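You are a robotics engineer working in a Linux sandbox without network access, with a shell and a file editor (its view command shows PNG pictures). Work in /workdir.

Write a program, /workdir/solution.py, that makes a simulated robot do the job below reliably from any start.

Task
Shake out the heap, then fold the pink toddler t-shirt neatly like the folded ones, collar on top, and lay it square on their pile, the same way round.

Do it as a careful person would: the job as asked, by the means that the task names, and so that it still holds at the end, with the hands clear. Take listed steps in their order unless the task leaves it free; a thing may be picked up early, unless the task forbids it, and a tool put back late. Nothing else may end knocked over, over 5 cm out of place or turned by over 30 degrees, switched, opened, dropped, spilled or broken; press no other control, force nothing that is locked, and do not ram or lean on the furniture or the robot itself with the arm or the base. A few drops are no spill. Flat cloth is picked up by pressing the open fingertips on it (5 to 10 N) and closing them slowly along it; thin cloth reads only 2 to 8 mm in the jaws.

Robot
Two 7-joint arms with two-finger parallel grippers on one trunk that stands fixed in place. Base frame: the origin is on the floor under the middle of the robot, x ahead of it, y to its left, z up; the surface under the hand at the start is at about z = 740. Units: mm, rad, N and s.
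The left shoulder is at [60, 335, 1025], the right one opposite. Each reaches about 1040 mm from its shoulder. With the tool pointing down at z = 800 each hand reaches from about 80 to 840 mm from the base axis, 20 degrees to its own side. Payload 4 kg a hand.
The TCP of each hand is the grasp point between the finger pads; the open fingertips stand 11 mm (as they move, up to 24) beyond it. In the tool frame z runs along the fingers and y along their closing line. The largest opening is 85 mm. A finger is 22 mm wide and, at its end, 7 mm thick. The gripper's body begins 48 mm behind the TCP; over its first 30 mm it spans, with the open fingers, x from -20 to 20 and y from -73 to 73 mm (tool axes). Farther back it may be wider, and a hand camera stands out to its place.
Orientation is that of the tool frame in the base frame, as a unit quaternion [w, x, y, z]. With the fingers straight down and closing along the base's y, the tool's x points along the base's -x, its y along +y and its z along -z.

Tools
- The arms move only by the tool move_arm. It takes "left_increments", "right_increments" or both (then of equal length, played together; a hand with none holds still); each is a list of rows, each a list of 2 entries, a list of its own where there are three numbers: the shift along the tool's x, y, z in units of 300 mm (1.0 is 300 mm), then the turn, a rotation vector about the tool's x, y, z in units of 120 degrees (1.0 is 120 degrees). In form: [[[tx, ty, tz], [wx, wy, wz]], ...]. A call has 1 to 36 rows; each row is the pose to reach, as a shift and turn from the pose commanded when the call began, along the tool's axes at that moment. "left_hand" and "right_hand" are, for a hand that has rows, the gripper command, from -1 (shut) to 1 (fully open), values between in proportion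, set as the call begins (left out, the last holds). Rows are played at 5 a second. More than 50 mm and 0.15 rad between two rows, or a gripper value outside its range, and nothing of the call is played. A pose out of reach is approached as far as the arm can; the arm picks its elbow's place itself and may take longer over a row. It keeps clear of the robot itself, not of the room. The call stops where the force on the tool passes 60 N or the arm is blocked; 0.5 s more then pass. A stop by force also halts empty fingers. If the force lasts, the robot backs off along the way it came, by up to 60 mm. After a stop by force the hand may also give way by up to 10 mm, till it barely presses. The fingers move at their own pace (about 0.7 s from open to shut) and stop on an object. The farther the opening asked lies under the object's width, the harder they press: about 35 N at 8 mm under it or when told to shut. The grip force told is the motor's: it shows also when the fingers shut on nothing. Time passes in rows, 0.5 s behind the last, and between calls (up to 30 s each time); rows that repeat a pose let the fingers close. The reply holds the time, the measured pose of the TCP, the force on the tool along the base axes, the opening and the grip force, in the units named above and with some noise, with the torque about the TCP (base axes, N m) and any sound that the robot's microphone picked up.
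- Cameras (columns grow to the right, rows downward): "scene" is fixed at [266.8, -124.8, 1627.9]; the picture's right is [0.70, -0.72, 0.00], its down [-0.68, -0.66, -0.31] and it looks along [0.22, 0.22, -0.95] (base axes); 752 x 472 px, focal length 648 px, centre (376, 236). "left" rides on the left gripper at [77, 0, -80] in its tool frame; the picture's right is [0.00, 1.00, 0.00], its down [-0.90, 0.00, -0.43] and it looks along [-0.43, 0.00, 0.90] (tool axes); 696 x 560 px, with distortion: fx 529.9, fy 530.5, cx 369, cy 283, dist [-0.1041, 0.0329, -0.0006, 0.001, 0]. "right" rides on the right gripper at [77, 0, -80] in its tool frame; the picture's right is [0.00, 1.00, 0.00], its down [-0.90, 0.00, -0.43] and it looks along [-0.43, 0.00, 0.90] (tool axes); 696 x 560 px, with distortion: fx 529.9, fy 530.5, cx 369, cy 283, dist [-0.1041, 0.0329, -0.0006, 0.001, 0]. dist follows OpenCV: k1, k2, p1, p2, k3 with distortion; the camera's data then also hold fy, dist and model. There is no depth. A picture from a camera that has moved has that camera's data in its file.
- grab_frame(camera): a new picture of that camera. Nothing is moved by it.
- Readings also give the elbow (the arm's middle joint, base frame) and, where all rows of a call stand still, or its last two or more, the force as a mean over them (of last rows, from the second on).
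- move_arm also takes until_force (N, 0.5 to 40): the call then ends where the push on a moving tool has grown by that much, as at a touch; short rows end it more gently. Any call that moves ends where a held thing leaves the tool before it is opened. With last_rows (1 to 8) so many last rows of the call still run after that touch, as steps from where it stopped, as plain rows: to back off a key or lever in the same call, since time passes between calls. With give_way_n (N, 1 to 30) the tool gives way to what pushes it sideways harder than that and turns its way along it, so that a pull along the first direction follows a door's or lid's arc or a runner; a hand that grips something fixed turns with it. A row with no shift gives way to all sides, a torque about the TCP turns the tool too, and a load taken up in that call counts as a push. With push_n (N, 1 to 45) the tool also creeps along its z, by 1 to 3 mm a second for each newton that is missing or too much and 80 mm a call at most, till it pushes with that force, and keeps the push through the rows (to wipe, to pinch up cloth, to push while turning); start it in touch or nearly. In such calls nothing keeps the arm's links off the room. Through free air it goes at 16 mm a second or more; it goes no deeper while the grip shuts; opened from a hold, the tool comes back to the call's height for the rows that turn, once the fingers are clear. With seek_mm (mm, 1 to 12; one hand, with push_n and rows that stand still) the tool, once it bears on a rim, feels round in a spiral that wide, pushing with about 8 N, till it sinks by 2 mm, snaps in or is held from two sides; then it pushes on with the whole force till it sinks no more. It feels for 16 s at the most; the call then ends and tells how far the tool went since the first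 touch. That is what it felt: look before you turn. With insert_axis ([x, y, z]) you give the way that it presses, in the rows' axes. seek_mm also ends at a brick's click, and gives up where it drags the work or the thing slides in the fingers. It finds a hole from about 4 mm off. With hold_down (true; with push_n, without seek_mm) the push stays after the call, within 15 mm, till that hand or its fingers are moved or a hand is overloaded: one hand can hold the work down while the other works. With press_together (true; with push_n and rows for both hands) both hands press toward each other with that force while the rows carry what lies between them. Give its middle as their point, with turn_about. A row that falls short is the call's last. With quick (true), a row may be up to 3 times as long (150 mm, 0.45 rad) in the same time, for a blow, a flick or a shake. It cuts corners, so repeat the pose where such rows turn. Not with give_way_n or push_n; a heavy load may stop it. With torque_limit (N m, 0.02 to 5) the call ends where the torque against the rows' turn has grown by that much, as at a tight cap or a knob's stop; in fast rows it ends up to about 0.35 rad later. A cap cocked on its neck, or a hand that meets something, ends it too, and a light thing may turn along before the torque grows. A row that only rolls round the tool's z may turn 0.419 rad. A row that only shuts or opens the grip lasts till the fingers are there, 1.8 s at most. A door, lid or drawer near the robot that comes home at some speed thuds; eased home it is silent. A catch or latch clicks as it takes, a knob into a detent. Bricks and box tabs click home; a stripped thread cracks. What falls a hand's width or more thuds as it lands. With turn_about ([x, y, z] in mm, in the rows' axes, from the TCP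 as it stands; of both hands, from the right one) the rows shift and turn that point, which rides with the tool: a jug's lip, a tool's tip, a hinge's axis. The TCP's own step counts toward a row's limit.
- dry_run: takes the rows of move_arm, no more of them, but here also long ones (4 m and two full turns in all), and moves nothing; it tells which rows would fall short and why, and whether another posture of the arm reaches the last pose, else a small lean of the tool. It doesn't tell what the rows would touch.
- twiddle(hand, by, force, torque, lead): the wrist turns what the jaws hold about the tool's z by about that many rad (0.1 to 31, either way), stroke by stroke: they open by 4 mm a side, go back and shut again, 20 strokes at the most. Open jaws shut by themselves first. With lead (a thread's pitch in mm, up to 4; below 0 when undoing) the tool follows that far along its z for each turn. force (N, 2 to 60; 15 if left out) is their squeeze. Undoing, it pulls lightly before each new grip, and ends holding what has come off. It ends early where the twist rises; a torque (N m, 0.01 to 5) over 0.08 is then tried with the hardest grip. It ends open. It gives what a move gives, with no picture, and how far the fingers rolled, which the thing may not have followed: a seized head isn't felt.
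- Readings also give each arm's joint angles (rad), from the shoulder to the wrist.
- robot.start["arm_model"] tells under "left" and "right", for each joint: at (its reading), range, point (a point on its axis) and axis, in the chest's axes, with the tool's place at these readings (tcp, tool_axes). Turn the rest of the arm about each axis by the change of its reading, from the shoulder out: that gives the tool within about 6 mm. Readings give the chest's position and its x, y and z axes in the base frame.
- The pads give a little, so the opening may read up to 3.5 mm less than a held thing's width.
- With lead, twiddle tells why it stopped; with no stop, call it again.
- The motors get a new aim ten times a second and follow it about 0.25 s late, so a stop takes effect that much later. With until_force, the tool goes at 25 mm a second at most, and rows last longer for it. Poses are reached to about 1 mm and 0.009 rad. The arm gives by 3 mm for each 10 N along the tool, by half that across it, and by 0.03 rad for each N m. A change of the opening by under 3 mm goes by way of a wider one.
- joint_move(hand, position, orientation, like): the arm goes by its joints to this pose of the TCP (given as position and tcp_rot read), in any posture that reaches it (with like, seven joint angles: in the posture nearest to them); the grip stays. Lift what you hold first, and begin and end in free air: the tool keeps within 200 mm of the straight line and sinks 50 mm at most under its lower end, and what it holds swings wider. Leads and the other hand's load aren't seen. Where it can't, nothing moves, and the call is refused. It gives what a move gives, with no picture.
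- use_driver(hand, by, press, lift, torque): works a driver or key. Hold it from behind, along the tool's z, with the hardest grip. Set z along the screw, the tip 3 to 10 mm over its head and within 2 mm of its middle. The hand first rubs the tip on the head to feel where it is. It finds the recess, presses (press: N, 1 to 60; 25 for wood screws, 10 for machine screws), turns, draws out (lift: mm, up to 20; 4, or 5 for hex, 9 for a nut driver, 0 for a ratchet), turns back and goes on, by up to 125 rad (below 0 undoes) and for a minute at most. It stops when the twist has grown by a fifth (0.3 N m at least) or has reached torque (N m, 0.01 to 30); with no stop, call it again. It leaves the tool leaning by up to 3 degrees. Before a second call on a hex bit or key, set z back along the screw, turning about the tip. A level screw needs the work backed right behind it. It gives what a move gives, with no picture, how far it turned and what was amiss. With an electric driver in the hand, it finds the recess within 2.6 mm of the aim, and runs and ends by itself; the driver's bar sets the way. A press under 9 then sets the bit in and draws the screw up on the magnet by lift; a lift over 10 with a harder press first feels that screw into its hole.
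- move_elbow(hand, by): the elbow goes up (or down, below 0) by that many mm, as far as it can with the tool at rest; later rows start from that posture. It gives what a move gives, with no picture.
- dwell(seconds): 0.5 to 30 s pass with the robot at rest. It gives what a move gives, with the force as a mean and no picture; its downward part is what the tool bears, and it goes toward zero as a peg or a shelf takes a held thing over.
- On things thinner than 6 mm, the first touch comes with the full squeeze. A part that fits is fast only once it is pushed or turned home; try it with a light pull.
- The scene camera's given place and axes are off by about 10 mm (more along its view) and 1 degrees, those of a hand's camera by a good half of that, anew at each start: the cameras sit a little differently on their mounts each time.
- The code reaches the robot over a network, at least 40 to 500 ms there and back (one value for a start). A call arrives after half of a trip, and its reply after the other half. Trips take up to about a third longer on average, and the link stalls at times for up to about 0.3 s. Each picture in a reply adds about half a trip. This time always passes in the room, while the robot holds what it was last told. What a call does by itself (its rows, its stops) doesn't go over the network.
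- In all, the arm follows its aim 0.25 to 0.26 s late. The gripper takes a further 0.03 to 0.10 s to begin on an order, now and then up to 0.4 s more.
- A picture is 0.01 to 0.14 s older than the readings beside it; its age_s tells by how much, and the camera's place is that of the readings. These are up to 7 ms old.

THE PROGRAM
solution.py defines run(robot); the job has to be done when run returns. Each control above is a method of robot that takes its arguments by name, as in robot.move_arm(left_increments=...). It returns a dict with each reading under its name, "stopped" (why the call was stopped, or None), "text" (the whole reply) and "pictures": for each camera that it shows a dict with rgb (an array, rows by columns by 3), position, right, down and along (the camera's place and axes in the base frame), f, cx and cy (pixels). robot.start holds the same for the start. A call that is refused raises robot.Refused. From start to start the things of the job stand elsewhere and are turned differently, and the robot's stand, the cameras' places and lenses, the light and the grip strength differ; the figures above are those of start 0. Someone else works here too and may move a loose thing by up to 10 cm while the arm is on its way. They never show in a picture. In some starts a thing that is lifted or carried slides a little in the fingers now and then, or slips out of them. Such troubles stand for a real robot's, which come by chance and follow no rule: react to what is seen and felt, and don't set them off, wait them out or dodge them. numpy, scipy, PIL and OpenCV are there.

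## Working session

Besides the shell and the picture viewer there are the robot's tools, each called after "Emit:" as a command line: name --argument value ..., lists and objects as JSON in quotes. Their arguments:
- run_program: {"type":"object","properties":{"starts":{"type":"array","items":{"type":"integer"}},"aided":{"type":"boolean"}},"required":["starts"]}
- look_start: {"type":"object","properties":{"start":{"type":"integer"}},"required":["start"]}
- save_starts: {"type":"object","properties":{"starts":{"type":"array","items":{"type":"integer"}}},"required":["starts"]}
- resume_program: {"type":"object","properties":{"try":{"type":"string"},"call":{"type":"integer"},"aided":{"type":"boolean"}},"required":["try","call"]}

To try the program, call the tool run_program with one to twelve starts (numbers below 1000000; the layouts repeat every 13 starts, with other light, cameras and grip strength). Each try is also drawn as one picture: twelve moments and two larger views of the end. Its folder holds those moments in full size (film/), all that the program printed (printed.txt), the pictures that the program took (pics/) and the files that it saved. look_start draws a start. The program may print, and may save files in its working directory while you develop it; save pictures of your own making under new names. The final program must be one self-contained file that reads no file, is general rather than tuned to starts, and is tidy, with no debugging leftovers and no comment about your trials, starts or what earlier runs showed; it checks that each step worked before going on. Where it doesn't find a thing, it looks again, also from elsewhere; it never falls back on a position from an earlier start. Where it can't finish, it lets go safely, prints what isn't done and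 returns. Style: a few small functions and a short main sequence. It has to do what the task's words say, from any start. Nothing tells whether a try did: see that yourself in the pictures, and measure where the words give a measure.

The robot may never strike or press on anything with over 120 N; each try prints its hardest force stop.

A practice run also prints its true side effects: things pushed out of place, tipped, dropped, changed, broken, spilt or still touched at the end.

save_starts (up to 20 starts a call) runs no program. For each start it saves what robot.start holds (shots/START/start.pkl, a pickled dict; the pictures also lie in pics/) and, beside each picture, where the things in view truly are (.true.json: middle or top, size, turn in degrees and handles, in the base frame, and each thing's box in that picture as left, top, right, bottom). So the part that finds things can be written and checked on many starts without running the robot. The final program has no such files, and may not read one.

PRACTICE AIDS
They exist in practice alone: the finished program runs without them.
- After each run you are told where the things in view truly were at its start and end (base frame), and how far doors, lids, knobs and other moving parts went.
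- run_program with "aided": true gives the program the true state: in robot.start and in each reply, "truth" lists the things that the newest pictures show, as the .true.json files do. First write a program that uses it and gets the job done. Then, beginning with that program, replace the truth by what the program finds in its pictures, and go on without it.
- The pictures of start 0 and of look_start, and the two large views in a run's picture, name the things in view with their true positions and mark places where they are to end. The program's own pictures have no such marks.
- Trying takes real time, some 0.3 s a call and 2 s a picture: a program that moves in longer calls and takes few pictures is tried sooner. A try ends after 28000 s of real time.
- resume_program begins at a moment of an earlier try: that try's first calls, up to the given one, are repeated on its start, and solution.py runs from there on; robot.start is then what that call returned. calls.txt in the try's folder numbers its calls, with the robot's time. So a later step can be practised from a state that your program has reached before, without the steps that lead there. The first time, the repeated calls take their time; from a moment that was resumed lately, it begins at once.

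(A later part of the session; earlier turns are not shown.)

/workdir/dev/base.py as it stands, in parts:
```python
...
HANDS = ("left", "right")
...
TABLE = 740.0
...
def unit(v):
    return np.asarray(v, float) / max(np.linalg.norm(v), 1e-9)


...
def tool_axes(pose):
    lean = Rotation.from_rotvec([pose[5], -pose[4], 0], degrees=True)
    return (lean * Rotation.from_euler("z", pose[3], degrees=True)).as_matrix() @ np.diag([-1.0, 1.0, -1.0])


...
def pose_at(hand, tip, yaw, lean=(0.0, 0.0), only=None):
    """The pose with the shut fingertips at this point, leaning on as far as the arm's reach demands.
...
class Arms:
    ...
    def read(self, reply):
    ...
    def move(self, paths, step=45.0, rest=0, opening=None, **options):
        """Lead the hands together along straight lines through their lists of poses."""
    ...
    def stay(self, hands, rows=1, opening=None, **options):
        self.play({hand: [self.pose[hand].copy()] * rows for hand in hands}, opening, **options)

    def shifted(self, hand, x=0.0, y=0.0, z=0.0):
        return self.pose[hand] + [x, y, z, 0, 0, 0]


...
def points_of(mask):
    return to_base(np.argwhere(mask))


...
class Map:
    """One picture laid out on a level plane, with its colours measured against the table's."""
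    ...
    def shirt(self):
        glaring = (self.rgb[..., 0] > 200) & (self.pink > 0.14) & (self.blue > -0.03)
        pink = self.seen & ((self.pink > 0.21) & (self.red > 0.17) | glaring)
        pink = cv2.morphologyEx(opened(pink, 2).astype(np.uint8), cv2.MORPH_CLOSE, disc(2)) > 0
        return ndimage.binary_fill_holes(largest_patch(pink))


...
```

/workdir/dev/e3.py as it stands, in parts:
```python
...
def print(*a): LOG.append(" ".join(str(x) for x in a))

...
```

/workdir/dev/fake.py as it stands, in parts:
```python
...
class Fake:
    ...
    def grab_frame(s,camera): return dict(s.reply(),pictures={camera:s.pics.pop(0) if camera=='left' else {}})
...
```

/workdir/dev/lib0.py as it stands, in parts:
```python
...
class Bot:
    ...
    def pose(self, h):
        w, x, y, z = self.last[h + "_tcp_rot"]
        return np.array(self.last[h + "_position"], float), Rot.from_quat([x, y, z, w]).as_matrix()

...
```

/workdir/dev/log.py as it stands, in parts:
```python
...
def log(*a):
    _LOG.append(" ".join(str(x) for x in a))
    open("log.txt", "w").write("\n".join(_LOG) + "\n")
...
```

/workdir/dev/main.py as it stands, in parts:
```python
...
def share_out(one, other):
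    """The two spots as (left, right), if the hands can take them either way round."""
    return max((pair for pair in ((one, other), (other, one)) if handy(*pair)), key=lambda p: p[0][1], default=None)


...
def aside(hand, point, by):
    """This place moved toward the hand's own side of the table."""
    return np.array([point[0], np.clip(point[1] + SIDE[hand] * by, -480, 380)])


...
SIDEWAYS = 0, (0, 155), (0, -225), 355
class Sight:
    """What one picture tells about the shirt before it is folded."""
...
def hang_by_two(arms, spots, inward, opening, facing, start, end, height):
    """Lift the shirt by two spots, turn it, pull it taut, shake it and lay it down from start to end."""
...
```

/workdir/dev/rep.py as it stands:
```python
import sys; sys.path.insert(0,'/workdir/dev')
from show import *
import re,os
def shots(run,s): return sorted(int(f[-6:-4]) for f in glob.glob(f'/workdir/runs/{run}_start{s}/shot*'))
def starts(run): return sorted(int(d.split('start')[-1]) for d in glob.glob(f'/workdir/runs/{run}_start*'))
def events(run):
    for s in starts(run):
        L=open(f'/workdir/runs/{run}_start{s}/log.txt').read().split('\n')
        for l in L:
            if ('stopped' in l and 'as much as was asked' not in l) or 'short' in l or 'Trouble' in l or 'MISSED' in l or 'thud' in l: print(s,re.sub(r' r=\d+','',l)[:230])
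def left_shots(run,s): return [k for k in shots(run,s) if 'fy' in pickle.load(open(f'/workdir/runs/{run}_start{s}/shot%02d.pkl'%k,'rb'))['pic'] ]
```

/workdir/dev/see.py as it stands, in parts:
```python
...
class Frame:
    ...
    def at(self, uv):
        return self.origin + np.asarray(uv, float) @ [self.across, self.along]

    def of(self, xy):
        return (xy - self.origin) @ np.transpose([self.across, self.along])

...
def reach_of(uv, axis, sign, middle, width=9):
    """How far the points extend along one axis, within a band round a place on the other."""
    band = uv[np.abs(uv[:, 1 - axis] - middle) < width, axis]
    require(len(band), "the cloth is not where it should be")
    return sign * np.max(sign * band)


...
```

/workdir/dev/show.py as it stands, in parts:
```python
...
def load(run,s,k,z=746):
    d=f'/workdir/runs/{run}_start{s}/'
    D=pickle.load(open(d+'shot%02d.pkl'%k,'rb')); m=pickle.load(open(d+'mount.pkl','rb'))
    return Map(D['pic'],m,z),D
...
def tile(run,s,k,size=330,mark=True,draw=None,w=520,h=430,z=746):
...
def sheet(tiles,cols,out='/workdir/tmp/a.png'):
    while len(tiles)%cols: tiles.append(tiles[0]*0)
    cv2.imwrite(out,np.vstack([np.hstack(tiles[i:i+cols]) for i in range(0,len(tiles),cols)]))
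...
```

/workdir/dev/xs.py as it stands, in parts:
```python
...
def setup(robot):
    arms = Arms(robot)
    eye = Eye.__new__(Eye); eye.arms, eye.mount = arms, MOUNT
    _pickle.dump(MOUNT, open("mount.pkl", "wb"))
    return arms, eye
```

```bash
cd /workdir && cat > tmp/s2.py <<'E'
import sys; sys.path.insert(0,'/workdir/dev')
from rep import *
for s,k in [(201,9),(203,9),(208,28),(208,33),(201,14),(209,9),(210,10)]:
    M,D=load('044',s,k); P=points_of(M.shirt()); print(s,k,P.mean(0).round(),P.min(0),P.max(0))
E
python3 tmp/s2.py; p(){ awk "/shot$2/{f=1} f{print} /shot$3/{exit}" runs/044_start$1/log.txt | cut -c1-190 | sed -E 's/ r=[0-9]+//'; echo; }; p 203 08 09 | tail -9; p 208 32 33 | tail -9; p 201 13 14; p 209 08 09; cat tmp/mk.sh; cat dev/st102.py; cat tmp/v.py; cat dev/xs.py
```

```text
201 9 [ 591. -172.] [ 439. -279.] [706. -22.]
203 9 [ 612. -181.] [ 487. -285.] [726. -85.]
208 28 [ 608. -187.] [ 473. -275.] [727. -85.]
208 33 [ 607. -192.] [ 484. -289.] [717. -90.]
201 14 [537. -90.] [ 410. -190.] [658.   9.]
209 9 [575. -65.] [ 476. -144.] [661.   2.]
210 10 [ 565. -148.] [ 409. -320.] [724.  30.]
#61 shake<hang_by_two t=120.7 
#62 hang_by_two<open_further t=122.6 | l [688, 92, 1116] F[-0.9, 0.1, 0.5] w1.7 e270 | r [448, 83, 1115] F[2.3, -0.2, 0.4] w1.7 e-212 
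#63 hang_by_two<open_further t=126.4 | l [688, -282, 786] F[0.2, 0.5, -0.2] w1.7 e74 | r [454, -303, 781] F[0.2, -0.8, -0.2] w1.7 e-395 
#64 let_go<hang_by_two t=128.4 | l [688, -284, 787] F[0.1, 0.3, -0.6] w34.8 e73 | r [454, -303, 781] F[0.9, 0.1, -0.2] w34.8 e-395 
#65 let_go<hang_by_two t=130.4 | l [680, -224, 940] F[-0.2, 0.2, -0.2] w34.8 e127 | r [457, -364, 945] F[-0.1, 0.2, -0.6] w34.8 e-384 
#66 shirt<spread t=132.5 | l [521, -53, 1239] F[0.1, 0.4, 0.2] w85.1 e175 | r [503, -480, 1000] F[0.5, 0.3, 0.1] w84.9 e-385 
#67 shirt<spread t=133.9 
#68 shirt<spread<fold_and_stack shot09 None

#342 shake<hang_by_two t=696.6 
#343 hang_by_two<open_further t=698.5 | l [680, 89, 1112] F[-0.3, -0.6, -1.2] w2.1 e308 | r [456, 80, 1116] F[0.6, 0.4, 0.0] w2.5 e-202 
#344 hang_by_two<open_further t=702.4 | l [679, -286, 782] F[-0.8, -1.1, -0.5] w2.1 e93 | r [455, -301, 777] F[1.0, 0.0, 0.4] w2.5 e-370 
#345 let_go<hang_by_two t=704.4 | l [678, -286, 782] F[-0.3, 0.3, -0.3] w35.1 e97 | r [455, -301, 777] F[0.0, -0.1, 0.6] w35.0 e-370 
#346 let_go<hang_by_two t=707.0 | l [674, -225, 939] F[0.3, 0.1, 0.1] w35.1 e160 | r [463, -364, 942] F[-0.5, 0.2, -0.6] w35.0 e-364 
#347 shirt<spread t=709.7 | l [514, -52, 1243] F[-0.3, -0.2, -0.3] w85.0 e196 | r [499, -478, 1002] F[-0.1, 1.3, 0.0] w84.7 e-366 
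#348 shirt<spread t=711.1 
#349 shirt<spread<fold_and_stack shot33 None

#130 shirt<spread<fold_and_stack shot13 None
area 576.46 hem [544.0, -208.0] share 0.57 front False ['one', 'tips', 'hem', 'tips', 'tips', 'one', 'tips']
pinch {'left': [632.0, -158.0, 764.0, 206.0, 6.0, -8.0], 'right': [449.0, -255.0, 763.0, -154.0, 11.0, 5.0]} 77
#131 pinch<hang_by_two t=265.8 | l [642, -162, 844] F[-0.2, 0.6, -1.6] w27.3 e91 | r [453, -256, 848] F[-0.3, 0.2, 0.5] w28.4 e-299 
#132 pinch<hang_by_two t=267.1 
#133 pinch<hang_by_two t=270.9 | l [631, -157, 774] F[-0.1, -0.4, -0.8] w27.3 e96 | r [444, -258, 774] F[1.3, 0.4, -0.9] w28.4 e-310 
#134 press_and_close<pinch t=272.1 | l [633, -158, 769] F[-0.4, 0.6, 3.7] w27.3 e94 | r [445, -256, 768] F[-0.1, -0.5, 1.2] w28.4 e-307 
#135 press_and_close<pinch t=273.3 | l [633, -159, 769] F[-0.8, 1.9, 6.2] w27.3 e95 | r [446, -256, 767] F[-0.1, 0.1, 5.7] w28.7 e-310 
#136 press_and_close<pinch t=274.9 | l [634, -159, 767] F[-0.8, 1.3, 5.6] w0.9 e96 | r [446, -256, 767] F[-0.8, 1.0, 6.5] w1.3 e-314 
#137 lift<hang_by_two t=278.2 | l [631, -157, 818] F[-0.2, 0.1, 0.2] w0.1 e110 | r [450, -256, 821] F[0.0, 0.7, 0.5] w1.3 e-302 stopped in row 14 (left hand): the held thing left the 
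PRINT While spreading: the cloth slipped out of the fingers
#138 let_go<set_down t=279.4 | l [632, -157, 819] F[-0.5, -0.3, -0.7] w32.2 e107 
#139 let_go<set_down t=281.0 | l [627, -99, 945] F[0.8, 0.0, 0.8] w32.2 e159 
#140 set_down<spread t=284.0 | l [518, 326, 1051] F[0.2, 0.1, -0.3] w32.2 e361 
#141 set_down<spread t=286.4 | r [569, -70, 974] F[0.4, -0.5, 0.2] w1.3 e-201 
#142 set_down<spread t=288.4 | r [572, -71, 814] F[-0.3, 0.4, -0.3] w1.3 e-173 
#143 let_go<set_down t=289.6 | l [518, 326, 1050] F[0.8, -0.6, -0.3] w32.2 e359 | r [572, -71, 815] F[0.5, -0.6, -0.1] w31.6 e-172 
#144 let_go<set_down t=291.2 | l [521, 382, 1094] F[-1.0, 0.1, 0.5] w32.2 e375 | r [571, -125, 943] F[-1.1, -0.4, 0.3] w31.6 e-225 
#145 set_down<spread t=293.5 | l [569, 62, 1077] F[0.6, -0.9, 0.0] w84.9 e238 | r [569, -201, 1081] F[-1.7, -0.5, -0.1] w85.1 e-256 
#146 shake<set_down t=295.9 | l [569, 62, 1075] F[0.7, 0.3, -0.4] w84.9 e238 | r [570, -200, 1079] F[0.5, 0.4, 0.5] w85.1 e-251 
#147 shirt<spread t=297.6 | l [515, -52, 1241] F[0.3, 0.6, -0.6] w84.9 e198 | r [500, -481, 999] F[0.6, 0.5, 0.1] w85.1 e-355 
#148 shirt<spread t=298.9 
#149 shirt<spread<fold_and_stack shot14 None

#42 shirt<spread<fold_and_stack shot08 None
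area 543.9 hem [542.0, -197.0] share 0.59 front False ['one', 'tips']
pinch {'left': [635.0, -144.0, 764.0, 205.0, 5.0, -7.0], 'right': [445.0, -250.0, 764.0, -155.0, 10.0, 5.0]} 85
#43 pinch<hang_by_two t=88.1 | l [638, -146, 848] F[-0.3, -0.1, 0.5] w27.7 e58 | r [445, -249, 846] F[0.4, -0.3, 0.5] w28.5 e-312 
#44 pinch<hang_by_two t=89.5 
#45 pinch<hang_by_two t=93.4 | l [635, -144, 770] F[-0.3, 1.2, 0.2] w27.7 e46 | r [444, -250, 771] F[0.3, 0.6, -0.4] w28.5 e-308 
#46 press_and_close<pinch t=94.7 | l [636, -146, 768] F[-1.5, 1.6, 6.4] w28.0 e42 | r [445, -250, 766] F[-0.2, 0.0, 3.4] w28.5 e-310 
#47 press_and_close<pinch t=96.4 | l [637, -146, 767] F[-0.9, 0.9, 5.4] w1.6 e45 | r [445, -250, 767] F[0.1, 0.8, 6.3] w2.2 e-308 
#48 lift<hang_by_two t=100.8 | l [635, -144, 832] F[0.6, -0.7, -0.9] w1.6 e57 | r [449, -250, 834] F[0.0, -0.3, -0.2] w2.2 e-324 
#49 hang_by_two<open_further t=103.5 | l [664, -58, 1146] F[0.2, -0.5, -0.6] w1.4 e172 | r [466, -77, 1148] F[0.6, -1.1, -0.8] w2.2 e-289 
#50 hang_by_two<open_further t=105.7 | l [693, -59, 1145] F[-0.6, 0.9, 0.0] w0.0 e178 | r [438, -76, 1148] F[-0.6, 0.4, -0.2] w2.2 e-300 stopped in row 8 (left hand): the held thing le
PRINT While spreading: the cloth slipped out of the fingers
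#51 let_go<set_down t=107.0 | l [693, -59, 1144] F[-0.5, 0.8, 0.1] w32.0 e178 
#52 let_go<set_down t=109.3 | l [692, 0, 1190] F[0.8, 0.3, 0.4] w32.0 e211 
#53 set_down<spread t=112.5 | l [523, 331, 1050] F[0.4, 0.5, -1.2] w32.0 e277 
#54 set_down<spread t=114.2 | r [568, -71, 1149] F[-0.1, 0.0, -0.7] w2.2 e-225 
#55 set_down<spread t=117.9 | r [570, -70, 813] F[-0.7, 0.2, -0.4] w2.2 e-200 
#56 let_go<set_down t=119.8 | l [522, 332, 1051] F[-0.4, 0.5, 0.7] w32.0 e279 | r [570, -70, 814] F[-1.1, -0.5, 0.0] w31.8 e-198 
#57 let_go<set_down t=121.6 | l [522, 380, 1092] F[0.2, 0.7, 0.3] w32.0 e295 | r [570, -126, 945] F[-0.2, 0.3, -0.1] w32.4 e-250 
#58 set_down<spread t=123.9 | l [570, 59, 1080] F[1.0, 0.4, -0.9] w85.1 e169 | r [568, -200, 1080] F[0.6, 0.1, -0.4] w85.4 e-291 
#59 shake<set_down t=125.9 | l [570, 60, 1080] F[-0.2, 0.1, 0.3] w85.1 e188 | r [569, -200, 1080] F[0.0, 0.8, -1.2] w85.4 e-285 
#60 shirt<spread t=128.4 | l [519, -51, 1239] F[0.2, 0.7, 0.2] w85.1 e172 | r [500, -478, 1000] F[-0.3, -0.1, -0.6] w85.4 e-382 
#61 shirt<spread<fold_and_stack shot09 None

cd /workdir; (cat dev/base.py dev/see.py dev/main.py dev/st$1.py dev/xs.py; echo "R = dict($3)"; cat dev/$2.py dev/log.py) > solution.py
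MOUNT=np.array([-3.02816, -0.66699, 0.36972, -0.00089, -0.00103, 0.00544, -0.00314])
PILE=Frame([564.9, 342.9],[0.9002, 0.4354])
BOARD=Frame([569.8, 350.2],[0.9002, 0.4354])
PACKET=Frame([664.5, -70.5],[1.0, 0.0])
U,V=0.5,-86.5
import sys; sys.path.insert(0,'/workdir/dev')
from rep import *
T=[]
for d in sorted(glob.glob('/workdir/runs/*'))[-int(sys.argv[1]):]:
    run,s=os.path.basename(d).split('_start')
    print(run,re.search(r'R = dict\((.*)\)',open(d+'/solution.py').read()).group(1)[:200])
    for l in open(d+'/log.txt'):
        if 'shot' in l and '(' in l:
            t=eval(l[l.index('('):]); c=np.array(t[1]+[t[2]])
            print('  ',l[l.index('shot'):][:6], (c-[0,0,740]).round().astype(int).tolist(), 'gap %.0f %.0f top %.0f'%(np.linalg.norm(c[0]-c[1]),np.linalg.norm(c[2]-c[3]),t[3]-740))
        elif l.startswith(('packet','MISS','PRINT','final','pinch')): print('  ',l.strip()[:200])
    ls=left_shots(run,s)
    ls=[k for k in ls if 'snap' not in pickle.load(open(d+'/shot%02d.pkl'%k,'rb'))['where']]
    T+=[cv2.resize(cv2.imread(f),(398,320),interpolation=cv2.INTER_AREA) for f in sorted(glob.glob(d+'/w*.png'))]
    for k in ls[-int(sys.argv[2]) if len(sys.argv)>2 else -1:]:
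        onpile='check_on_pile' in pickle.load(open(d+'/shot%02d.pkl'%k,'rb'))['where']
        T.append(tile(run,s,k,398,w=318,h=256,z=797 if onpile else 752)[:320]); cv2.putText(T[-1],run,(3,310),0,.5,(0,255,255),1)
sheet(T,min(len(T),4))
def snap(arms, tag):
    p = arms.robot.grab_frame(camera="right")["pictures"]["right"]
    snap.n = getattr(snap, "n", 0) + 1
    im = p["rgb"][::-1, ::-1, ::-1].copy(); cv2.putText(im, tag, (5, 545), 0, .8, (0, 255, 255), 2)
    cv2.imwrite("w%02d.png" % snap.n, im)
def setup(robot):
    arms = Arms(robot)
    eye = Eye.__new__(Eye); eye.arms, eye.mount = arms, MOUNT
    _pickle.dump(MOUNT, open("mount.pkl", "wb"))
    return arms, eye
```

```bash
cd /workdir && python3 - <<'E'
import pickle,numpy as np
m=pickle.load(open('runs/044_start201/mount.pkl','rb'))
open('dev/st201.py','w').write('MOUNT=np.array(%s)\n'%np.round(m,5).tolist())
E
cat > dev/y1.py <<'E'
def scene(arms, tag):
    p = arms.robot.grab_frame(camera="scene")["pictures"]["scene"]
    q = arms.robot.grab_frame(camera="left")["pictures"]["left"]
    scene.n = getattr(scene, "n", 0) + 1
    im = np.hstack([p["rgb"][:, :, ::-1], cv2.resize(q["rgb"][:, :, ::-1], (587, 472))]).copy(); cv2.putText(im, tag, (5, 460), 0, .8, (0, 255, 255), 2)
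    cv2.imwrite("w%02d.png" % scene.n, im)
def run(robot):
    arms, eye = setup(robot)
    log({h: arms.pose[h].round(1) for h in HANDS})
    scene(arms, "before")
    arms.stay(HANDS, opening=35)
    scene(arms, "open")
    middle = np.mean([arms.tip(hand) for hand in HANDS], axis=0)
    paths = {}
    for hand in HANDS:
        tip = arms.tip(hand) + [0, 0, 45] + 5 * unit(middle - arms.tip(hand))
        way = tip, np.r_[tip[:2], max(tip[2], 860)], np.r_[aside(hand, tip, 60), max(tip[2], 920)]
        paths[hand] = [pose_at(hand, point, arms.pose[hand][3], arms.pose[hand][4:]) for point in way]
    for k in range(3):
        arms.move({h: [paths[h][k]] for h in HANDS})
        scene(arms, "up%d" % k)
    eye.shirt()
    scene(arms, "end")
E
bash tmp/mk.sh 201 y1 ''
```

```text
(no output)
```

Emit:
resume_program --try "044_start201" --call 60 --aided true

```text
start 201: the program ran to its end; ended at 125 s after 18 calls; force stops 0; side effects: none; picture: runs/045_start201/film.png
truly, at the start (base frame, mm): pink toddler t-shirt middle [528.0, -38.0, 759.0], its own corners (two of the hem, then the upper outer ends) [[528.0, -57.0, 741.0], [436.0, -12.0, 749.0], [488.0, -38.0, 750.0], [625.0, -64.0, 741.0]], the middle of its top edge [480.0, 70.0, 742.0], 32% lying open; folded toddler t-shirt middle [660.0, 306.0, 776.0], turned -70.0 degrees; folded toddler t-shirt middle [666.0, 318.0, 756.0], turned -73.0 degrees; shirt board middle [663.0, 313.0, 743.0], turned -71.0 degrees
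truly, at the end (base frame, mm): pink toddler t-shirt middle [598.0, -177.0, 758.0], its own corners (two of the hem, then the upper outer ends) [[626.0, -236.0, 781.0], [706.0, -90.0, 742.0], [616.0, -250.0, 741.0], [446.0, -166.0, 746.0]], the middle of its top edge [660.0, -147.0, 742.0], 33% lying open
```

```bash
cd /workdir; cut -c1-260 runs/045_start201/log.txt; python3 - <<'E'
import cv2,glob,numpy as np
I=[cv2.resize(cv2.imread(f),None,fx=.6,fy=.6,interpolation=cv2.INTER_AREA) for f in sorted(glob.glob('/workdir/runs/045_start201/w*.png'))]
cv2.imwrite('/workdir/tmp/a.png',np.vstack([np.hstack(I[i:i+2]) for i in (0,2,4)]))
E
```

```text
{'left': array([ 685.3, -286.2,  784.6,  180. ,   18.2,  -29.9]), 'right': array([ 450.7, -300.1,  779.8, -180.1,    0. ,   14.7])}
#1 scene<run<run shot01 (0.91, [[431.0, -296.0, 763.0], [703.0, -302.0, 776.0], [749.0, -79.0, 744.0], [407.0, -81.0, 742.0]], [581.0, 19.0, 742.0], 778.0)
#2 scene<run<run shot02 (0.91, [[431.0, -296.0, 763.0], [703.0, -302.0, 777.0], [749.0, -79.0, 744.0], [407.0, -81.0, 742.0]], [581.0, 19.0, 742.0], 780.0)
#3 run<run t=117.4 r=399 | l [685, -286, 785] F[0.0, 0.0, -0.2] w35.5 e60 | r [451, -300, 780] F[0.5, 1.1, -0.5] w34.9 e-397 
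#4 scene<run<run shot03 (0.9, [[436.0, -312.0, 759.0], [701.0, -317.0, 786.0], [750.0, -90.0, 744.0], [408.0, -92.0, 742.0]], [582.0, 7.0, 742.0], 786.0)
#5 scene<run<run shot04 (0.9, [[436.0, -312.0, 759.0], [701.0, -317.0, 786.0], [750.0, -90.0, 744.0], [408.0, -92.0, 742.0]], [582.0, 7.0, 742.0], 786.0)
#6 run<run t=118.9 r=410 | l [679, -285, 830] F[-0.1, 0.0, 0.5] w35.5 e66 | r [456, -302, 824] F[0.8, 0.3, 0.3] w34.9 e-388 
#7 scene<run<run shot05 (0.89, [[442.0, -313.0, 804.0], [694.0, -316.0, 831.0], [750.0, -96.0, 744.0], [409.0, -101.0, 742.0]], [583.0, -1.0, 743.0], 831.0)
#8 scene<run<run shot06 (0.89, [[442.0, -313.0, 804.0], [694.0, -316.0, 831.0], [750.0, -96.0, 744.0], [409.0, -101.0, 742.0]], [583.0, -1.0, 743.0], 831.0)
#9 run<run t=120.3 r=420 | l [679, -284, 879] F[-0.5, 0.2, -0.3] w35.5 e67 | r [457, -298, 884] F[0.0, 0.6, 0.2] w34.9 e-376 
#10 scene<run<run shot07 (0.82, [[443.0, -310.0, 863.0], [695.0, -315.0, 881.0], [753.0, -127.0, 744.0], [409.0, -129.0, 743.0]], [586.0, -33.0, 743.0], 881.0)
#11 scene<run<run shot08 (0.82, [[443.0, -310.0, 863.0], [695.0, -315.0, 881.0], [753.0, -127.0, 744.0], [409.0, -129.0, 743.0]], [586.0, -33.0, 743.0], 881.0)
#12 run<run t=121.8 r=429 | l [682, -226, 940] F[-0.3, 0.3, 0.7] w35.5 e106 | r [456, -361, 942] F[-0.1, 0.3, -0.2] w34.9 e-386 
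#13 scene<run<run shot09 (0.69, [[621.0, -383.0, 752.0], [697.0, -256.0, 941.0], [775.0, -105.0, 743.0], [433.0, -199.0, 746.0]], [585.0, -49.0, 742.0], 942.0)
#14 scene<run<run shot10 (0.69, [[621.0, -383.0, 752.0], [697.0, -256.0, 941.0], [775.0, -105.0, 743.0], [433.0, -199.0, 746.0]], [585.0, -49.0, 742.0], 942.0)
#15 shirt<run t=124.2 r=444 | l [522, -48, 1240] F[0.1, -0.9, 0.0] w85.2 e170 | r [500, -480, 999] F[0.4, -0.6, -0.3] w84.8 e-389 
#16 shirt<run<run shot11 (0.33, [[626.0, -236.0, 781.0], [706.0, -90.0, 742.0], [616.0, -250.0, 741.0], [446.0, -166.0, 746.0]], [660.0, -147.0, 742.0], 808.0)
#17 scene<run<run shot12 (0.33, [[626.0, -236.0, 781.0], [706.0, -90.0, 742.0], [616.0, -250.0, 741.0], [446.0, -166.0, 746.0]], [660.0, -147.0, 742.0], 808.0)
#18 scene<run<run shot13 (0.33, [[626.0, -236.0, 781.0], [706.0, -90.0, 742.0], [616.0, -250.0, 741.0], [446.0, -166.0, 746.0]], [660.0, -147.0, 742.0], 809.0)
```

View /workdir/tmp/a.png

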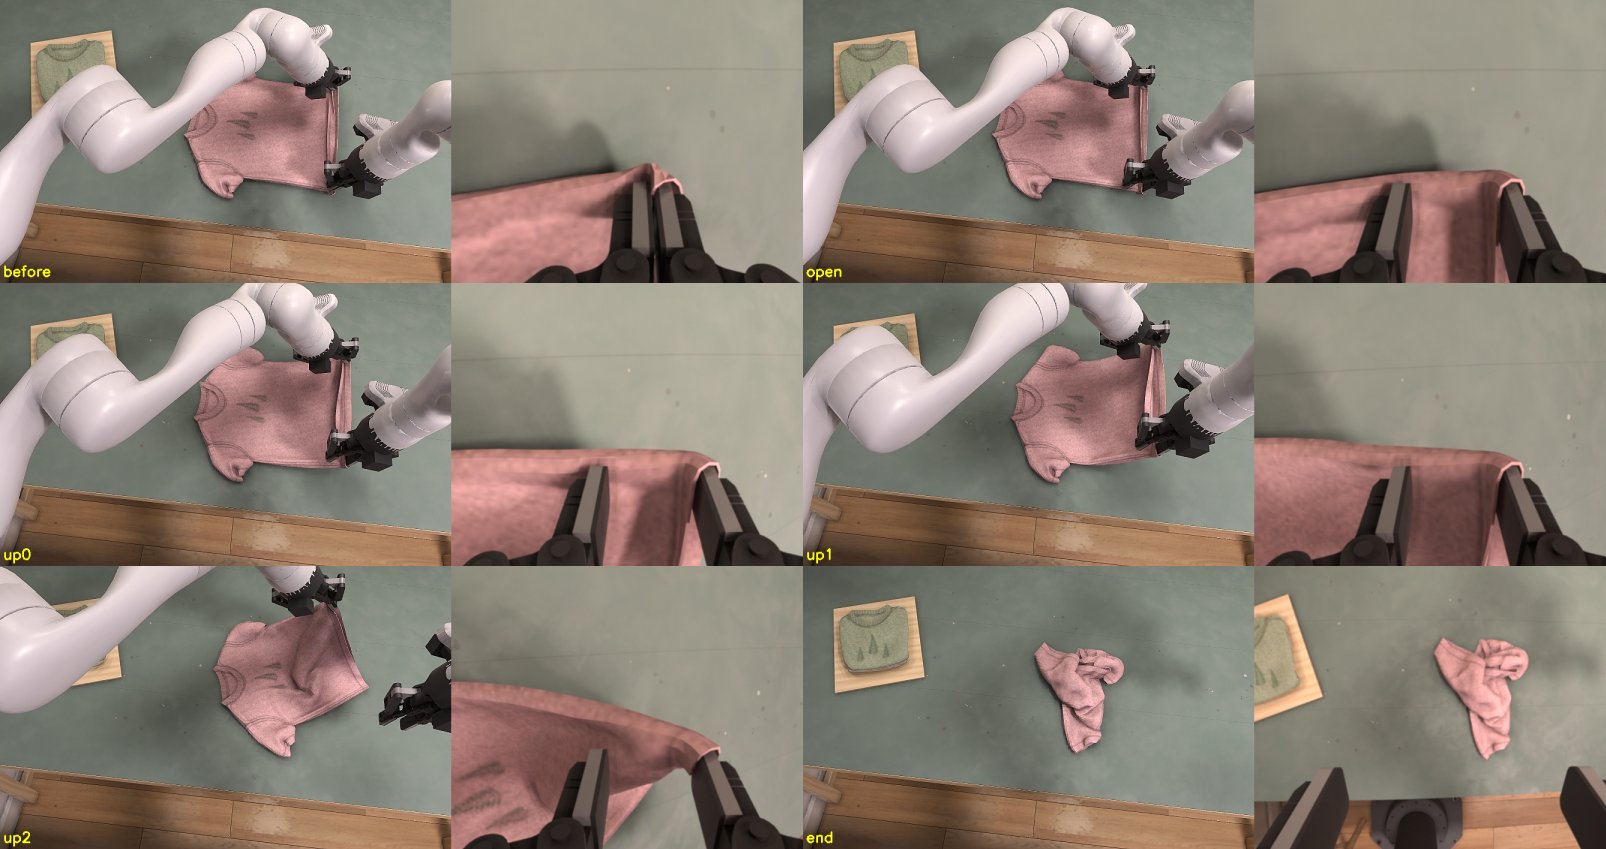

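```bash
cd /workdir && python3 - <<'E'
s=open('dev/y1.py').read()
a=s.index('def run(robot)')
open('dev/y2.py','w').write(s[:a]+'''def run(robot):
    arms, eye = setup(robot)
    arms.stay(HANDS, opening=R["opening"])
    middle = np.mean([arms.tip(hand) for hand in HANDS], axis=0)
    paths = {}
    for hand in HANDS:
        inward = unit(middle - arms.tip(hand)) * [1, 1, 0]
        first = arms.tip(hand) + R["in1"] * inward + [0, 0, R["up1"]]
        tip = first + R["in2"] * inward - R["out"] * tool_axes(arms.pose[hand])[:, 2]
        way = first, tip, np.r_[tip[:2], max(tip[2], 860)], np.r_[aside(hand, tip, 60), max(tip[2], 920)]
        paths[hand] = [pose_at(hand, point, arms.pose[hand][3], arms.pose[hand][4:]) for point in way]
    arms.move(paths)
    scene(arms, "up")
    eye.shirt()
    scene(arms, "end")
''')
E
bash tmp/mk.sh 201 y2 'opening=35,in1=18,up1=5,in2=0,out=45'
```

```text
(no output)
```

Emit:
resume_program --try "044_start201" --call 60 --aided true

```text
start 201: the program ran to its end; ended at 124 s after 9 calls; force stops 0; side effects: none; picture: runs/046_start201/film.png
truly, at the start (base frame, mm): pink toddler t-shirt middle [528.0, -38.0, 759.0], its own corners (two of the hem, then the upper outer ends) [[528.0, -57.0, 741.0], [436.0, -12.0, 749.0], [488.0, -38.0, 750.0], [625.0, -64.0, 741.0]], the middle of its top edge [480.0, 70.0, 742.0], 32% lying open; folded toddler t-shirt middle [660.0, 306.0, 776.0], turned -70.0 degrees; folded toddler t-shirt middle [666.0, 318.0, 756.0], turned -73.0 degrees; shirt board middle [663.0, 313.0, 743.0], turned -71.0 degrees
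truly, at the end (base frame, mm): pink toddler t-shirt middle [599.0, -175.0, 760.0], its own corners (two of the hem, then the upper outer ends) [[648.0, -256.0, 771.0], [693.0, -168.0, 748.0], [609.0, -269.0, 741.0], [450.0, -116.0, 746.0]], the middle of its top edge [663.0, -130.0, 742.0], 33% lying open
```

```bash
cd /workdir && cut -c1-260 runs/046_start201/log.txt; cp runs/046_start201/w01.png tmp/a.png
```

```text
#1 run<run t=117.1 r=22 | l [686, -286, 784] F[-0.9, -0.5, -0.8] w35.6 e62 | r [450, -300, 780] F[0.2, -0.1, 0.9] w34.5 e-396 
#2 run<run t=119.2 r=32 | l [651, -202, 941] F[0.1, 0.4, 0.8] w35.6 e128 | r [470, -371, 944] F[-0.4, 0.2, 0.0] w34.5 e-393 
#3 scene<run<run shot01 (0.7, [[541.0, -334.0, 749.0], [666.0, -232.0, 943.0], [751.0, -91.0, 743.0], [414.0, -120.0, 743.0]], [581.0, -1.0, 742.0], 943.0)
#4 scene<run<run shot02 (0.7, [[542.0, -334.0, 749.0], [666.0, -232.0, 942.0], [751.0, -91.0, 743.0], [414.0, -120.0, 743.0]], [581.0, -1.0, 742.0], 943.0)
#5 shirt<run t=121.5 r=50 | l [520, -45, 1239] F[0.7, -0.1, 0.3] w85.2 e169 | r [499, -480, 998] F[-0.3, 0.0, -0.5] w84.6 e-391 
#6 shirt<run t=122.8 r=54 
#7 shirt<run<run shot03 (0.33, [[648.0, -256.0, 771.0], [693.0, -168.0, 748.0], [609.0, -269.0, 741.0], [450.0, -116.0, 746.0]], [663.0, -130.0, 742.0], 812.0)
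#8 scene<run<run shot04 (0.33, [[648.0, -256.0, 771.0], [693.0, -168.0, 748.0], [609.0, -269.0, 741.0], [450.0, -116.0, 746.0]], [663.0, -130.0, 742.0], 812.0)
#9 scene<run<run shot05 (0.33, [[648.0, -256.0, 771.0], [693.0, -168.0, 748.0], [609.0, -269.0, 741.0], [450.0, -116.0, 746.0]], [663.0, -130.0, 742.0], 812.0)
```

View /workdir/tmp/a.png

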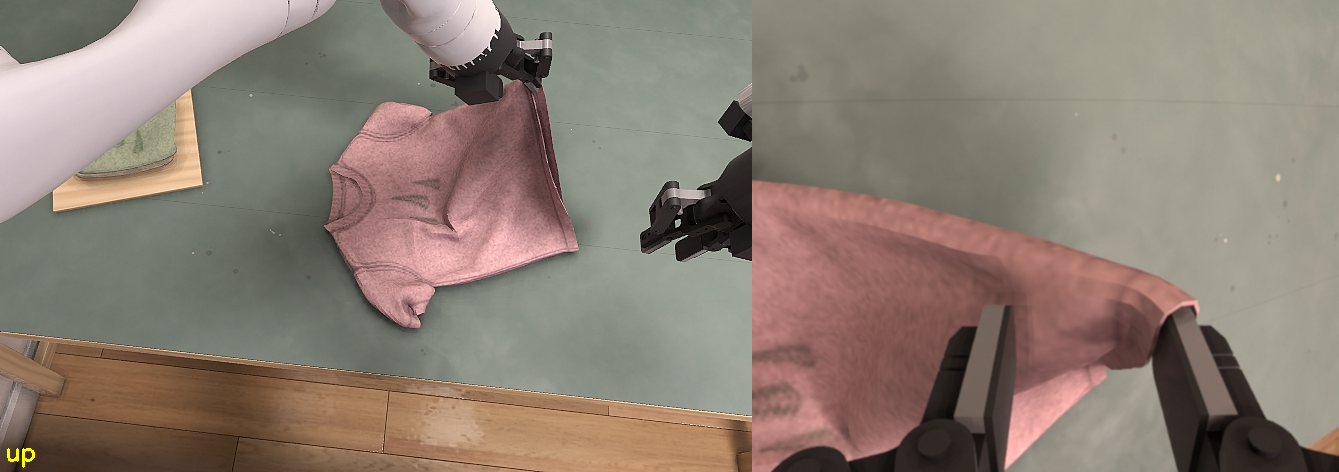

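```bash
cd /workdir && python3 - <<'E'
s=open('dev/y1.py').read()
a=s.index('def run(robot)')
open('dev/y3.py','w').write(s[:a]+'''def run(robot):
    arms, eye = setup(robot)
    arms.stay(HANDS, opening=R["opening"])
    middle = np.mean([arms.tip(hand) for hand in HANDS], axis=0)
    inward = {hand: unit(middle - arms.tip(hand)) * [1, 1, 0] for hand in HANDS}
    for way, kw in R["moves"]:
        arms.move({h: [arms.shifted(h, *(i * inward[h] - o * tool_axes(arms.pose[h])[:, 2] + [0, y, z])) for i, o, y, z in way] for h in HANDS}, **kw)
        scene(arms, "m")
    paths = {}
    for hand in HANDS:
        tip = arms.tip(hand)
        way = np.r_[tip[:2], max(tip[2], 860)], np.r_[aside(hand, tip, 60), max(tip[2], 920)]
        paths[hand] = [pose_at(hand, point, arms.pose[hand][3], arms.pose[hand][4:]) for point in way]
    arms.move(paths)
    scene(arms, "up")
    eye.shirt()
''')
E
bash tmp/mk.sh 201 y3 'opening=35,moves=[([(10,110,0,0)],dict(step=140,quick=True))]'
cat > tmp/w.py <<'E'
import sys; sys.path.insert(0,'/workdir/dev')
from rep import *
d=sorted(glob.glob('/workdir/runs/*'))[-1]; run,s=os.path.basename(d).split('_start')
os.system(f"cut -c1-200 {d}/log.txt | awk '!/scene/||(n++%2)'")
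I=[cv2.resize(cv2.imread(f),(803,283),interpolation=cv2.INTER_AREA) for f in sorted(glob.glob(d+'/w*.png'))]
t=tile(run,s,shots(run,s)[-1],343); im=np.zeros((283,803,3),'u1'); im[:t.shape[0],:343]=t[:283]
sheet(I+[im],2)
E
```

```text
(no output)
```

Emit:
resume_program --try "044_start201" --call 60 --aided true

```text
start 201: the program ran to its end; ended at 124 s after 10 calls; force stops 0; side effects: none; picture: runs/047_start201/film.png
truly, at the start (base frame, mm): pink toddler t-shirt middle [528.0, -38.0, 759.0], its own corners (two of the hem, then the upper outer ends) [[528.0, -57.0, 741.0], [436.0, -12.0, 749.0], [488.0, -38.0, 750.0], [625.0, -64.0, 741.0]], the middle of its top edge [480.0, 70.0, 742.0], 32% lying open; folded toddler t-shirt middle [660.0, 306.0, 776.0], turned -70.0 degrees; folded toddler t-shirt middle [666.0, 318.0, 756.0], turned -73.0 degrees; shirt board middle [663.0, 313.0, 743.0], turned -71.0 degrees
truly, at the end (base frame, mm): pink toddler t-shirt middle [587.0, -149.0, 762.0], its own corners (two of the hem, then the upper outer ends) [[656.0, -208.0, 764.0], [639.0, -192.0, 780.0], [577.0, -201.0, 741.0], [440.0, -107.0, 748.0]], the middle of its top edge [653.0, -88.0, 742.0], 31% lying open
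```

```bash
cd /workdir && python3 tmp/w.py; bash tmp/mk.sh 201 y3 'opening=35,moves=[([(10,0,0,0),(10,0,70,10)],dict(step=20)),([(0,40,0,0)],dict(step=20))]'
```

```text
#1 run<run t=117.1 r=27 | l [686, -286, 784] F[-0.9, -0.5, -0.8] w35.6 e62 | r [450, -300, 780] F[0.2, -0.1, 0.9] w34.5 e-396 
#2 run<run t=118.4 r=35 | l [640, -232, 879] F[0.2, 0.1, 0.8] w35.6 e102 | r [460, -332, 887] F[-0.6, 0.2, 0.1] w34.5 e-411 
#3 run<run t=119.7 r=42 
#5 scene<run<run shot02 (0.82, [[444.0, -326.0, 752.0], [655.0, -262.0, 879.0], [750.0, -92.0, 744.0], [408.0, -93.0, 742.0]], [582.0, 6.0, 742.0], 879.0)
#6 run<run t=121.4 r=64 | l [641, -171, 938] F[0.5, 0.7, 0.2] w35.6 e147 | r [460, -389, 942] F[0.0, 0.3, 0.6] w34.5 e-419 
#8 scene<run<run shot04 (0.63, [[577.0, -259.0, 752.0], [657.0, -201.0, 939.0], [750.0, -92.0, 743.0], [408.0, -95.0, 742.0]], [581.0, 6.0, 743.0], 939.0)
#9 shirt<run t=123.8 r=93 | l [520, -49, 1240] F[0.3, -0.3, 0.0] w85.3 e165 | r [502, -480, 1001] F[1.3, 0.0, 0.4] w84.8 e-408 
#10 shirt<run<run shot05 (0.31, [[656.0, -208.0, 765.0], [638.0, -192.0, 781.0], [577.0, -201.0, 741.0], [440.0, -107.0, 748.0]], [653.0, -88.0, 742.0], 825.0)
```

Emit:
resume_program --try "044_start201" --call 60 --aided true

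```text
start 201: the program ran to its end; ended at 126 s after 13 calls; force stops 0; side effects: none; picture: runs/048_start201/film.png
truly, at the start (base frame, mm): pink toddler t-shirt middle [528.0, -38.0, 759.0], its own corners (two of the hem, then the upper outer ends) [[528.0, -57.0, 741.0], [436.0, -12.0, 749.0], [488.0, -38.0, 750.0], [625.0, -64.0, 741.0]], the middle of its top edge [480.0, 70.0, 742.0], 32% lying open; folded toddler t-shirt middle [660.0, 306.0, 776.0], turned -70.0 degrees; folded toddler t-shirt middle [666.0, 318.0, 756.0], turned -73.0 degrees; shirt board middle [663.0, 313.0, 743.0], turned -71.0 degrees
truly, at the end (base frame, mm): pink toddler t-shirt middle [583.0, -140.0, 764.0], its own corners (two of the hem, then the upper outer ends) [[563.0, -241.0, 742.0], [515.0, -159.0, 760.0], [585.0, -181.0, 741.0], [474.0, -135.0, 743.0]], the middle of its top edge [667.0, -110.0, 742.0], 25% lying open
```

```bash
cd /workdir && python3 tmp/w.py
```

```text
#1 run<run t=117.0 r=30 | l [686, -286, 784] F[-0.9, -0.5, -0.8] w35.6 e62 | r [450, -300, 780] F[0.2, -0.1, 0.9] w34.5 e-396 
#2 run<run t=118.7 r=41 | l [672, -216, 796] F[0.0, 0.2, 0.6] w35.6 e105 | r [463, -230, 789] F[0.3, 0.5, 0.0] w34.5 e-351 
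#4 scene<run<run shot02 (0.8, [[450.0, -240.0, 774.0], [687.0, -246.0, 798.0], [750.0, -90.0, 744.0], [408.0, -92.0, 742.0]], [582.0, 7.0, 742.0], 798.0)
#5 run<run t=120.4 r=56 | l [662, -195, 828] F[0.7, 0.0, 0.5] w35.6 e120 | r [462, -240, 827] F[0.1, -0.1, -0.4] w34.5 e-354 
#7 scene<run<run shot04 (0.76, [[449.0, -252.0, 809.0], [677.0, -226.0, 830.0], [750.0, -90.0, 744.0], [408.0, -92.0, 742.0]], [582.0, 7.0, 742.0], 830.0)
#8 run<run t=122.4 r=70 | l [662, -136, 939] F[0.4, 0.5, 0.3] w35.6 e170 | r [463, -301, 945] F[0.0, 0.3, 0.7] w34.5 e-365 
#10 scene<run<run shot06 (0.6, [[513.0, -189.0, 763.0], [677.0, -166.0, 940.0], [758.0, -79.0, 743.0], [410.0, -110.0, 744.0]], [580.0, 8.0, 742.0], 940.0)
#11 shirt<run t=124.8 r=92 | l [524, -42, 1241] F[0.2, -0.2, 0.0] w85.3 e170 | r [500, -479, 997] F[1.2, 0.0, 0.4] w84.8 e-384 
#12 shirt<run t=126.1 r=98 
#13 shirt<run<run shot07 (0.25, [[563.0, -241.0, 742.0], [515.0, -159.0, 760.0], [585.0, -181.0, 741.0], [474.0, -135.0, 743.0]], [667.0, -110.0, 742.0], 825.0)
```

View /workdir/tmp/a.png

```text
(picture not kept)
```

```bash
cd /workdir && python3 - <<'E'
s=open('dev/y1.py').read()
a=s.index('def run(robot)')
open('dev/y4.py','w').write(s[:a]+'''_let_go = let_go
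def let_go(arms, hands, opening=32, back=(0.0, 0.0)):
    scene(arms, "before")
    _let_go(arms, hands, opening, back)
    scene(arms, "after")
def run(robot):
    arms, eye = setup(robot)
    view = Map(robot.start["pictures"]["left"], MOUNT, TABLE + 5)
    sight = Sight(view, view.shirt())
    frame, half = sight.hem
    uv = frame.of(sight.points)
    vs = {side: reach_of(uv, 1, -1, side * (half - 17)) + R["v"] for side in (1, -1)}
    spots = share_out(*(frame.at([reach_of(uv, 0, side, v, 3) - side * R["u"], v]) for side, v in vs.items()))
    hang_by_two(arms, spots, [spots[1] - spots[0], spots[0] - spots[1]], R["opening"], *SIDEWAYS)
    sight = Sight(*eye.shirt())
    log("area", len(sight.points) / 100, sight.share)
''')
E
bash tmp/mk.sh 201 y4 'opening=26,u=7,v=13'
```

```text
(no output)
```

Emit:
resume_program --try "044_start201" --call 47 --aided true

```text
start 201: the program ran to its end; ended at 123 s after 22 calls; force stops 0; side effects: none; picture: runs/049_start201/film.png
truly, at the start (base frame, mm): pink toddler t-shirt middle [528.0, -38.0, 759.0], its own corners (two of the hem, then the upper outer ends) [[528.0, -57.0, 741.0], [436.0, -12.0, 749.0], [488.0, -38.0, 750.0], [625.0, -64.0, 741.0]], the middle of its top edge [480.0, 70.0, 742.0], 32% lying open; folded toddler t-shirt middle [660.0, 306.0, 776.0], turned -70.0 degrees; folded toddler t-shirt middle [666.0, 318.0, 756.0], turned -73.0 degrees; shirt board middle [663.0, 313.0, 743.0], turned -71.0 degrees
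truly, at the end (base frame, mm): pink toddler t-shirt middle [574.0, -132.0, 745.0], its own corners (two of the hem, then the upper outer ends) [[437.0, -295.0, 755.0], [689.0, -318.0, 744.0], [736.0, -86.0, 743.0], [437.0, -82.0, 741.0]], the middle of its top edge [582.0, 27.0, 742.0], 91% lying open
```

```bash
cd /workdir && python3 tmp/w.py
```

```text
pinch {'left': [668.0, 44.0, 764.0, 174.0, 0.0, 0.0], 'right': [644.0, -194.0, 764.0, -186.0, 0.0, 0.0]} 110
#1 pinch<hang_by_two t=90.2 r=333 | l [667, 47, 843] F[0.0, 0.0, -0.2] w26.0 e141 | r [645, -194, 847] F[-0.3, -0.4, -0.6] w26.5 e-272 
#2 pinch<hang_by_two t=91.5 r=334 
#3 pinch<hang_by_two t=95.5 r=342 | l [668, 43, 769] F[0.0, 0.7, 0.2] w26.0 e131 | r [645, -193, 769] F[-0.9, 0.1, -0.1] w26.5 e-268 
#4 press_and_close<pinch t=96.7 r=349 | l [669, 43, 766] F[-0.8, 0.3, 5.0] w26.0 e130 | r [646, -193, 766] F[-0.7, 0.3, 5.9] w26.5 e-267 
#5 press_and_close<pinch t=97.9 r=359 | l [669, 40, 766] F[-1.2, -1.2, 5.9] w2.5 e134 | r [647, -191, 766] F[-0.3, 2.8, 6.0] w2.2 e-266 
#6 lift<hang_by_two t=101.5 r=389 | l [669, 44, 831] F[1.1, -1.2, -0.8] w2.5 e143 | r [645, -194, 832] F[-0.1, 0.2, 0.3] w2.2 e-272 
#7 hang_by_two<run t=104.9 r=413 | l [681, -60, 1146] F[-0.2, -0.4, -0.5] w2.1 e207 | r [453, -76, 1149] F[0.9, 0.1, -0.4] w2.2 e-276 
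#8 hang_by_two<run t=106.4 r=421 | l [690, -61, 1146] F[-3.1, -0.8, -0.5] w2.1 e209 | r [443, -76, 1148] F[3.4, -0.7, -0.6] w2.2 e-281 stopped in row 4 (left hand): the force on the tool changed by as
#9 hang_by_two<run t=107.2 r=424 | l [686, -59, 1145] F[-1.6, 0.0, 0.0] w2.1 e205 | r [447, -76, 1148] F[2.0, 0.7, -0.7] w2.2 e-279 
#10 shake<hang_by_two t=109.2 r=438 | l [686, -58, 1147] F[-2.6, 0.5, 0.2] w2.1 e207 | r [443, -77, 1148] F[2.5, -0.1, 0.3] w2.2 e-283 
#11 shake<hang_by_two t=110.5 r=443 
#12 hang_by_two<run t=112.3 r=451 | l [688, 93, 1116] F[-1.0, 0.4, -0.7] w2.1 e266 | r [451, 78, 1118] F[0.7, 0.2, -0.4] w2.2 e-202 
#13 hang_by_two<run t=115.3 r=468 | l [690, -286, 785] F[-1.7, 0.4, -1.5] w2.1 e68 | r [447, -298, 779] F[1.3, 0.7, 0.6] w2.2 e-367 
#15 scene<let_go<hang_by_two shot02 (0.9, [[447.0, -296.0, 770.0], [696.0, -300.0, 771.0], [736.0, -84.0, 743.0], [437.0, -82.0, 741.0]], [581.0, 27.0, 742.0], 778.0)
#16 let_go<let_go t=116.9 r=483 | l [690, -286, 786] F[-0.1, 0.5, -0.7] w35.1 e67 | r [447, -299, 779] F[-0.8, -0.3, 1.0] w35.3 e-367 
#17 let_go<let_go t=118.9 r=485 | l [680, -226, 940] F[-0.2, -1.1, 0.6] w35.1 e119 | r [454, -360, 944] F[-0.1, -0.1, -0.5] w35.3 e-358 
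#19 scene<let_go<hang_by_two shot04 (0.91, [[437.0, -295.0, 755.0], [689.0, -318.0, 744.0], [736.0, -86.0, 743.0], [437.0, -82.0, 741.0]], [582.0, 27.0, 742.0], 770.0)
#20 shirt<run t=121.9 r=491 | l [517, -47, 1237] F[0.1, -0.1, -1.0] w85.3 e146 | r [499, -480, 997] F[0.5, 1.1, 0.2] w85.1 e-522 
#21 shirt<run t=123.2 r=492 
#22 shirt<run<run shot05 (0.91, [[437.0, -295.0, 755.0], [689.0, -318.0, 744.0], [736.0, -86.0, 743.0], [437.0, -82.0, 741.0]], [582.0, 27.0, 742.0], 770.0)
print 994.06836
area 899.97 0.9328358208955224
```

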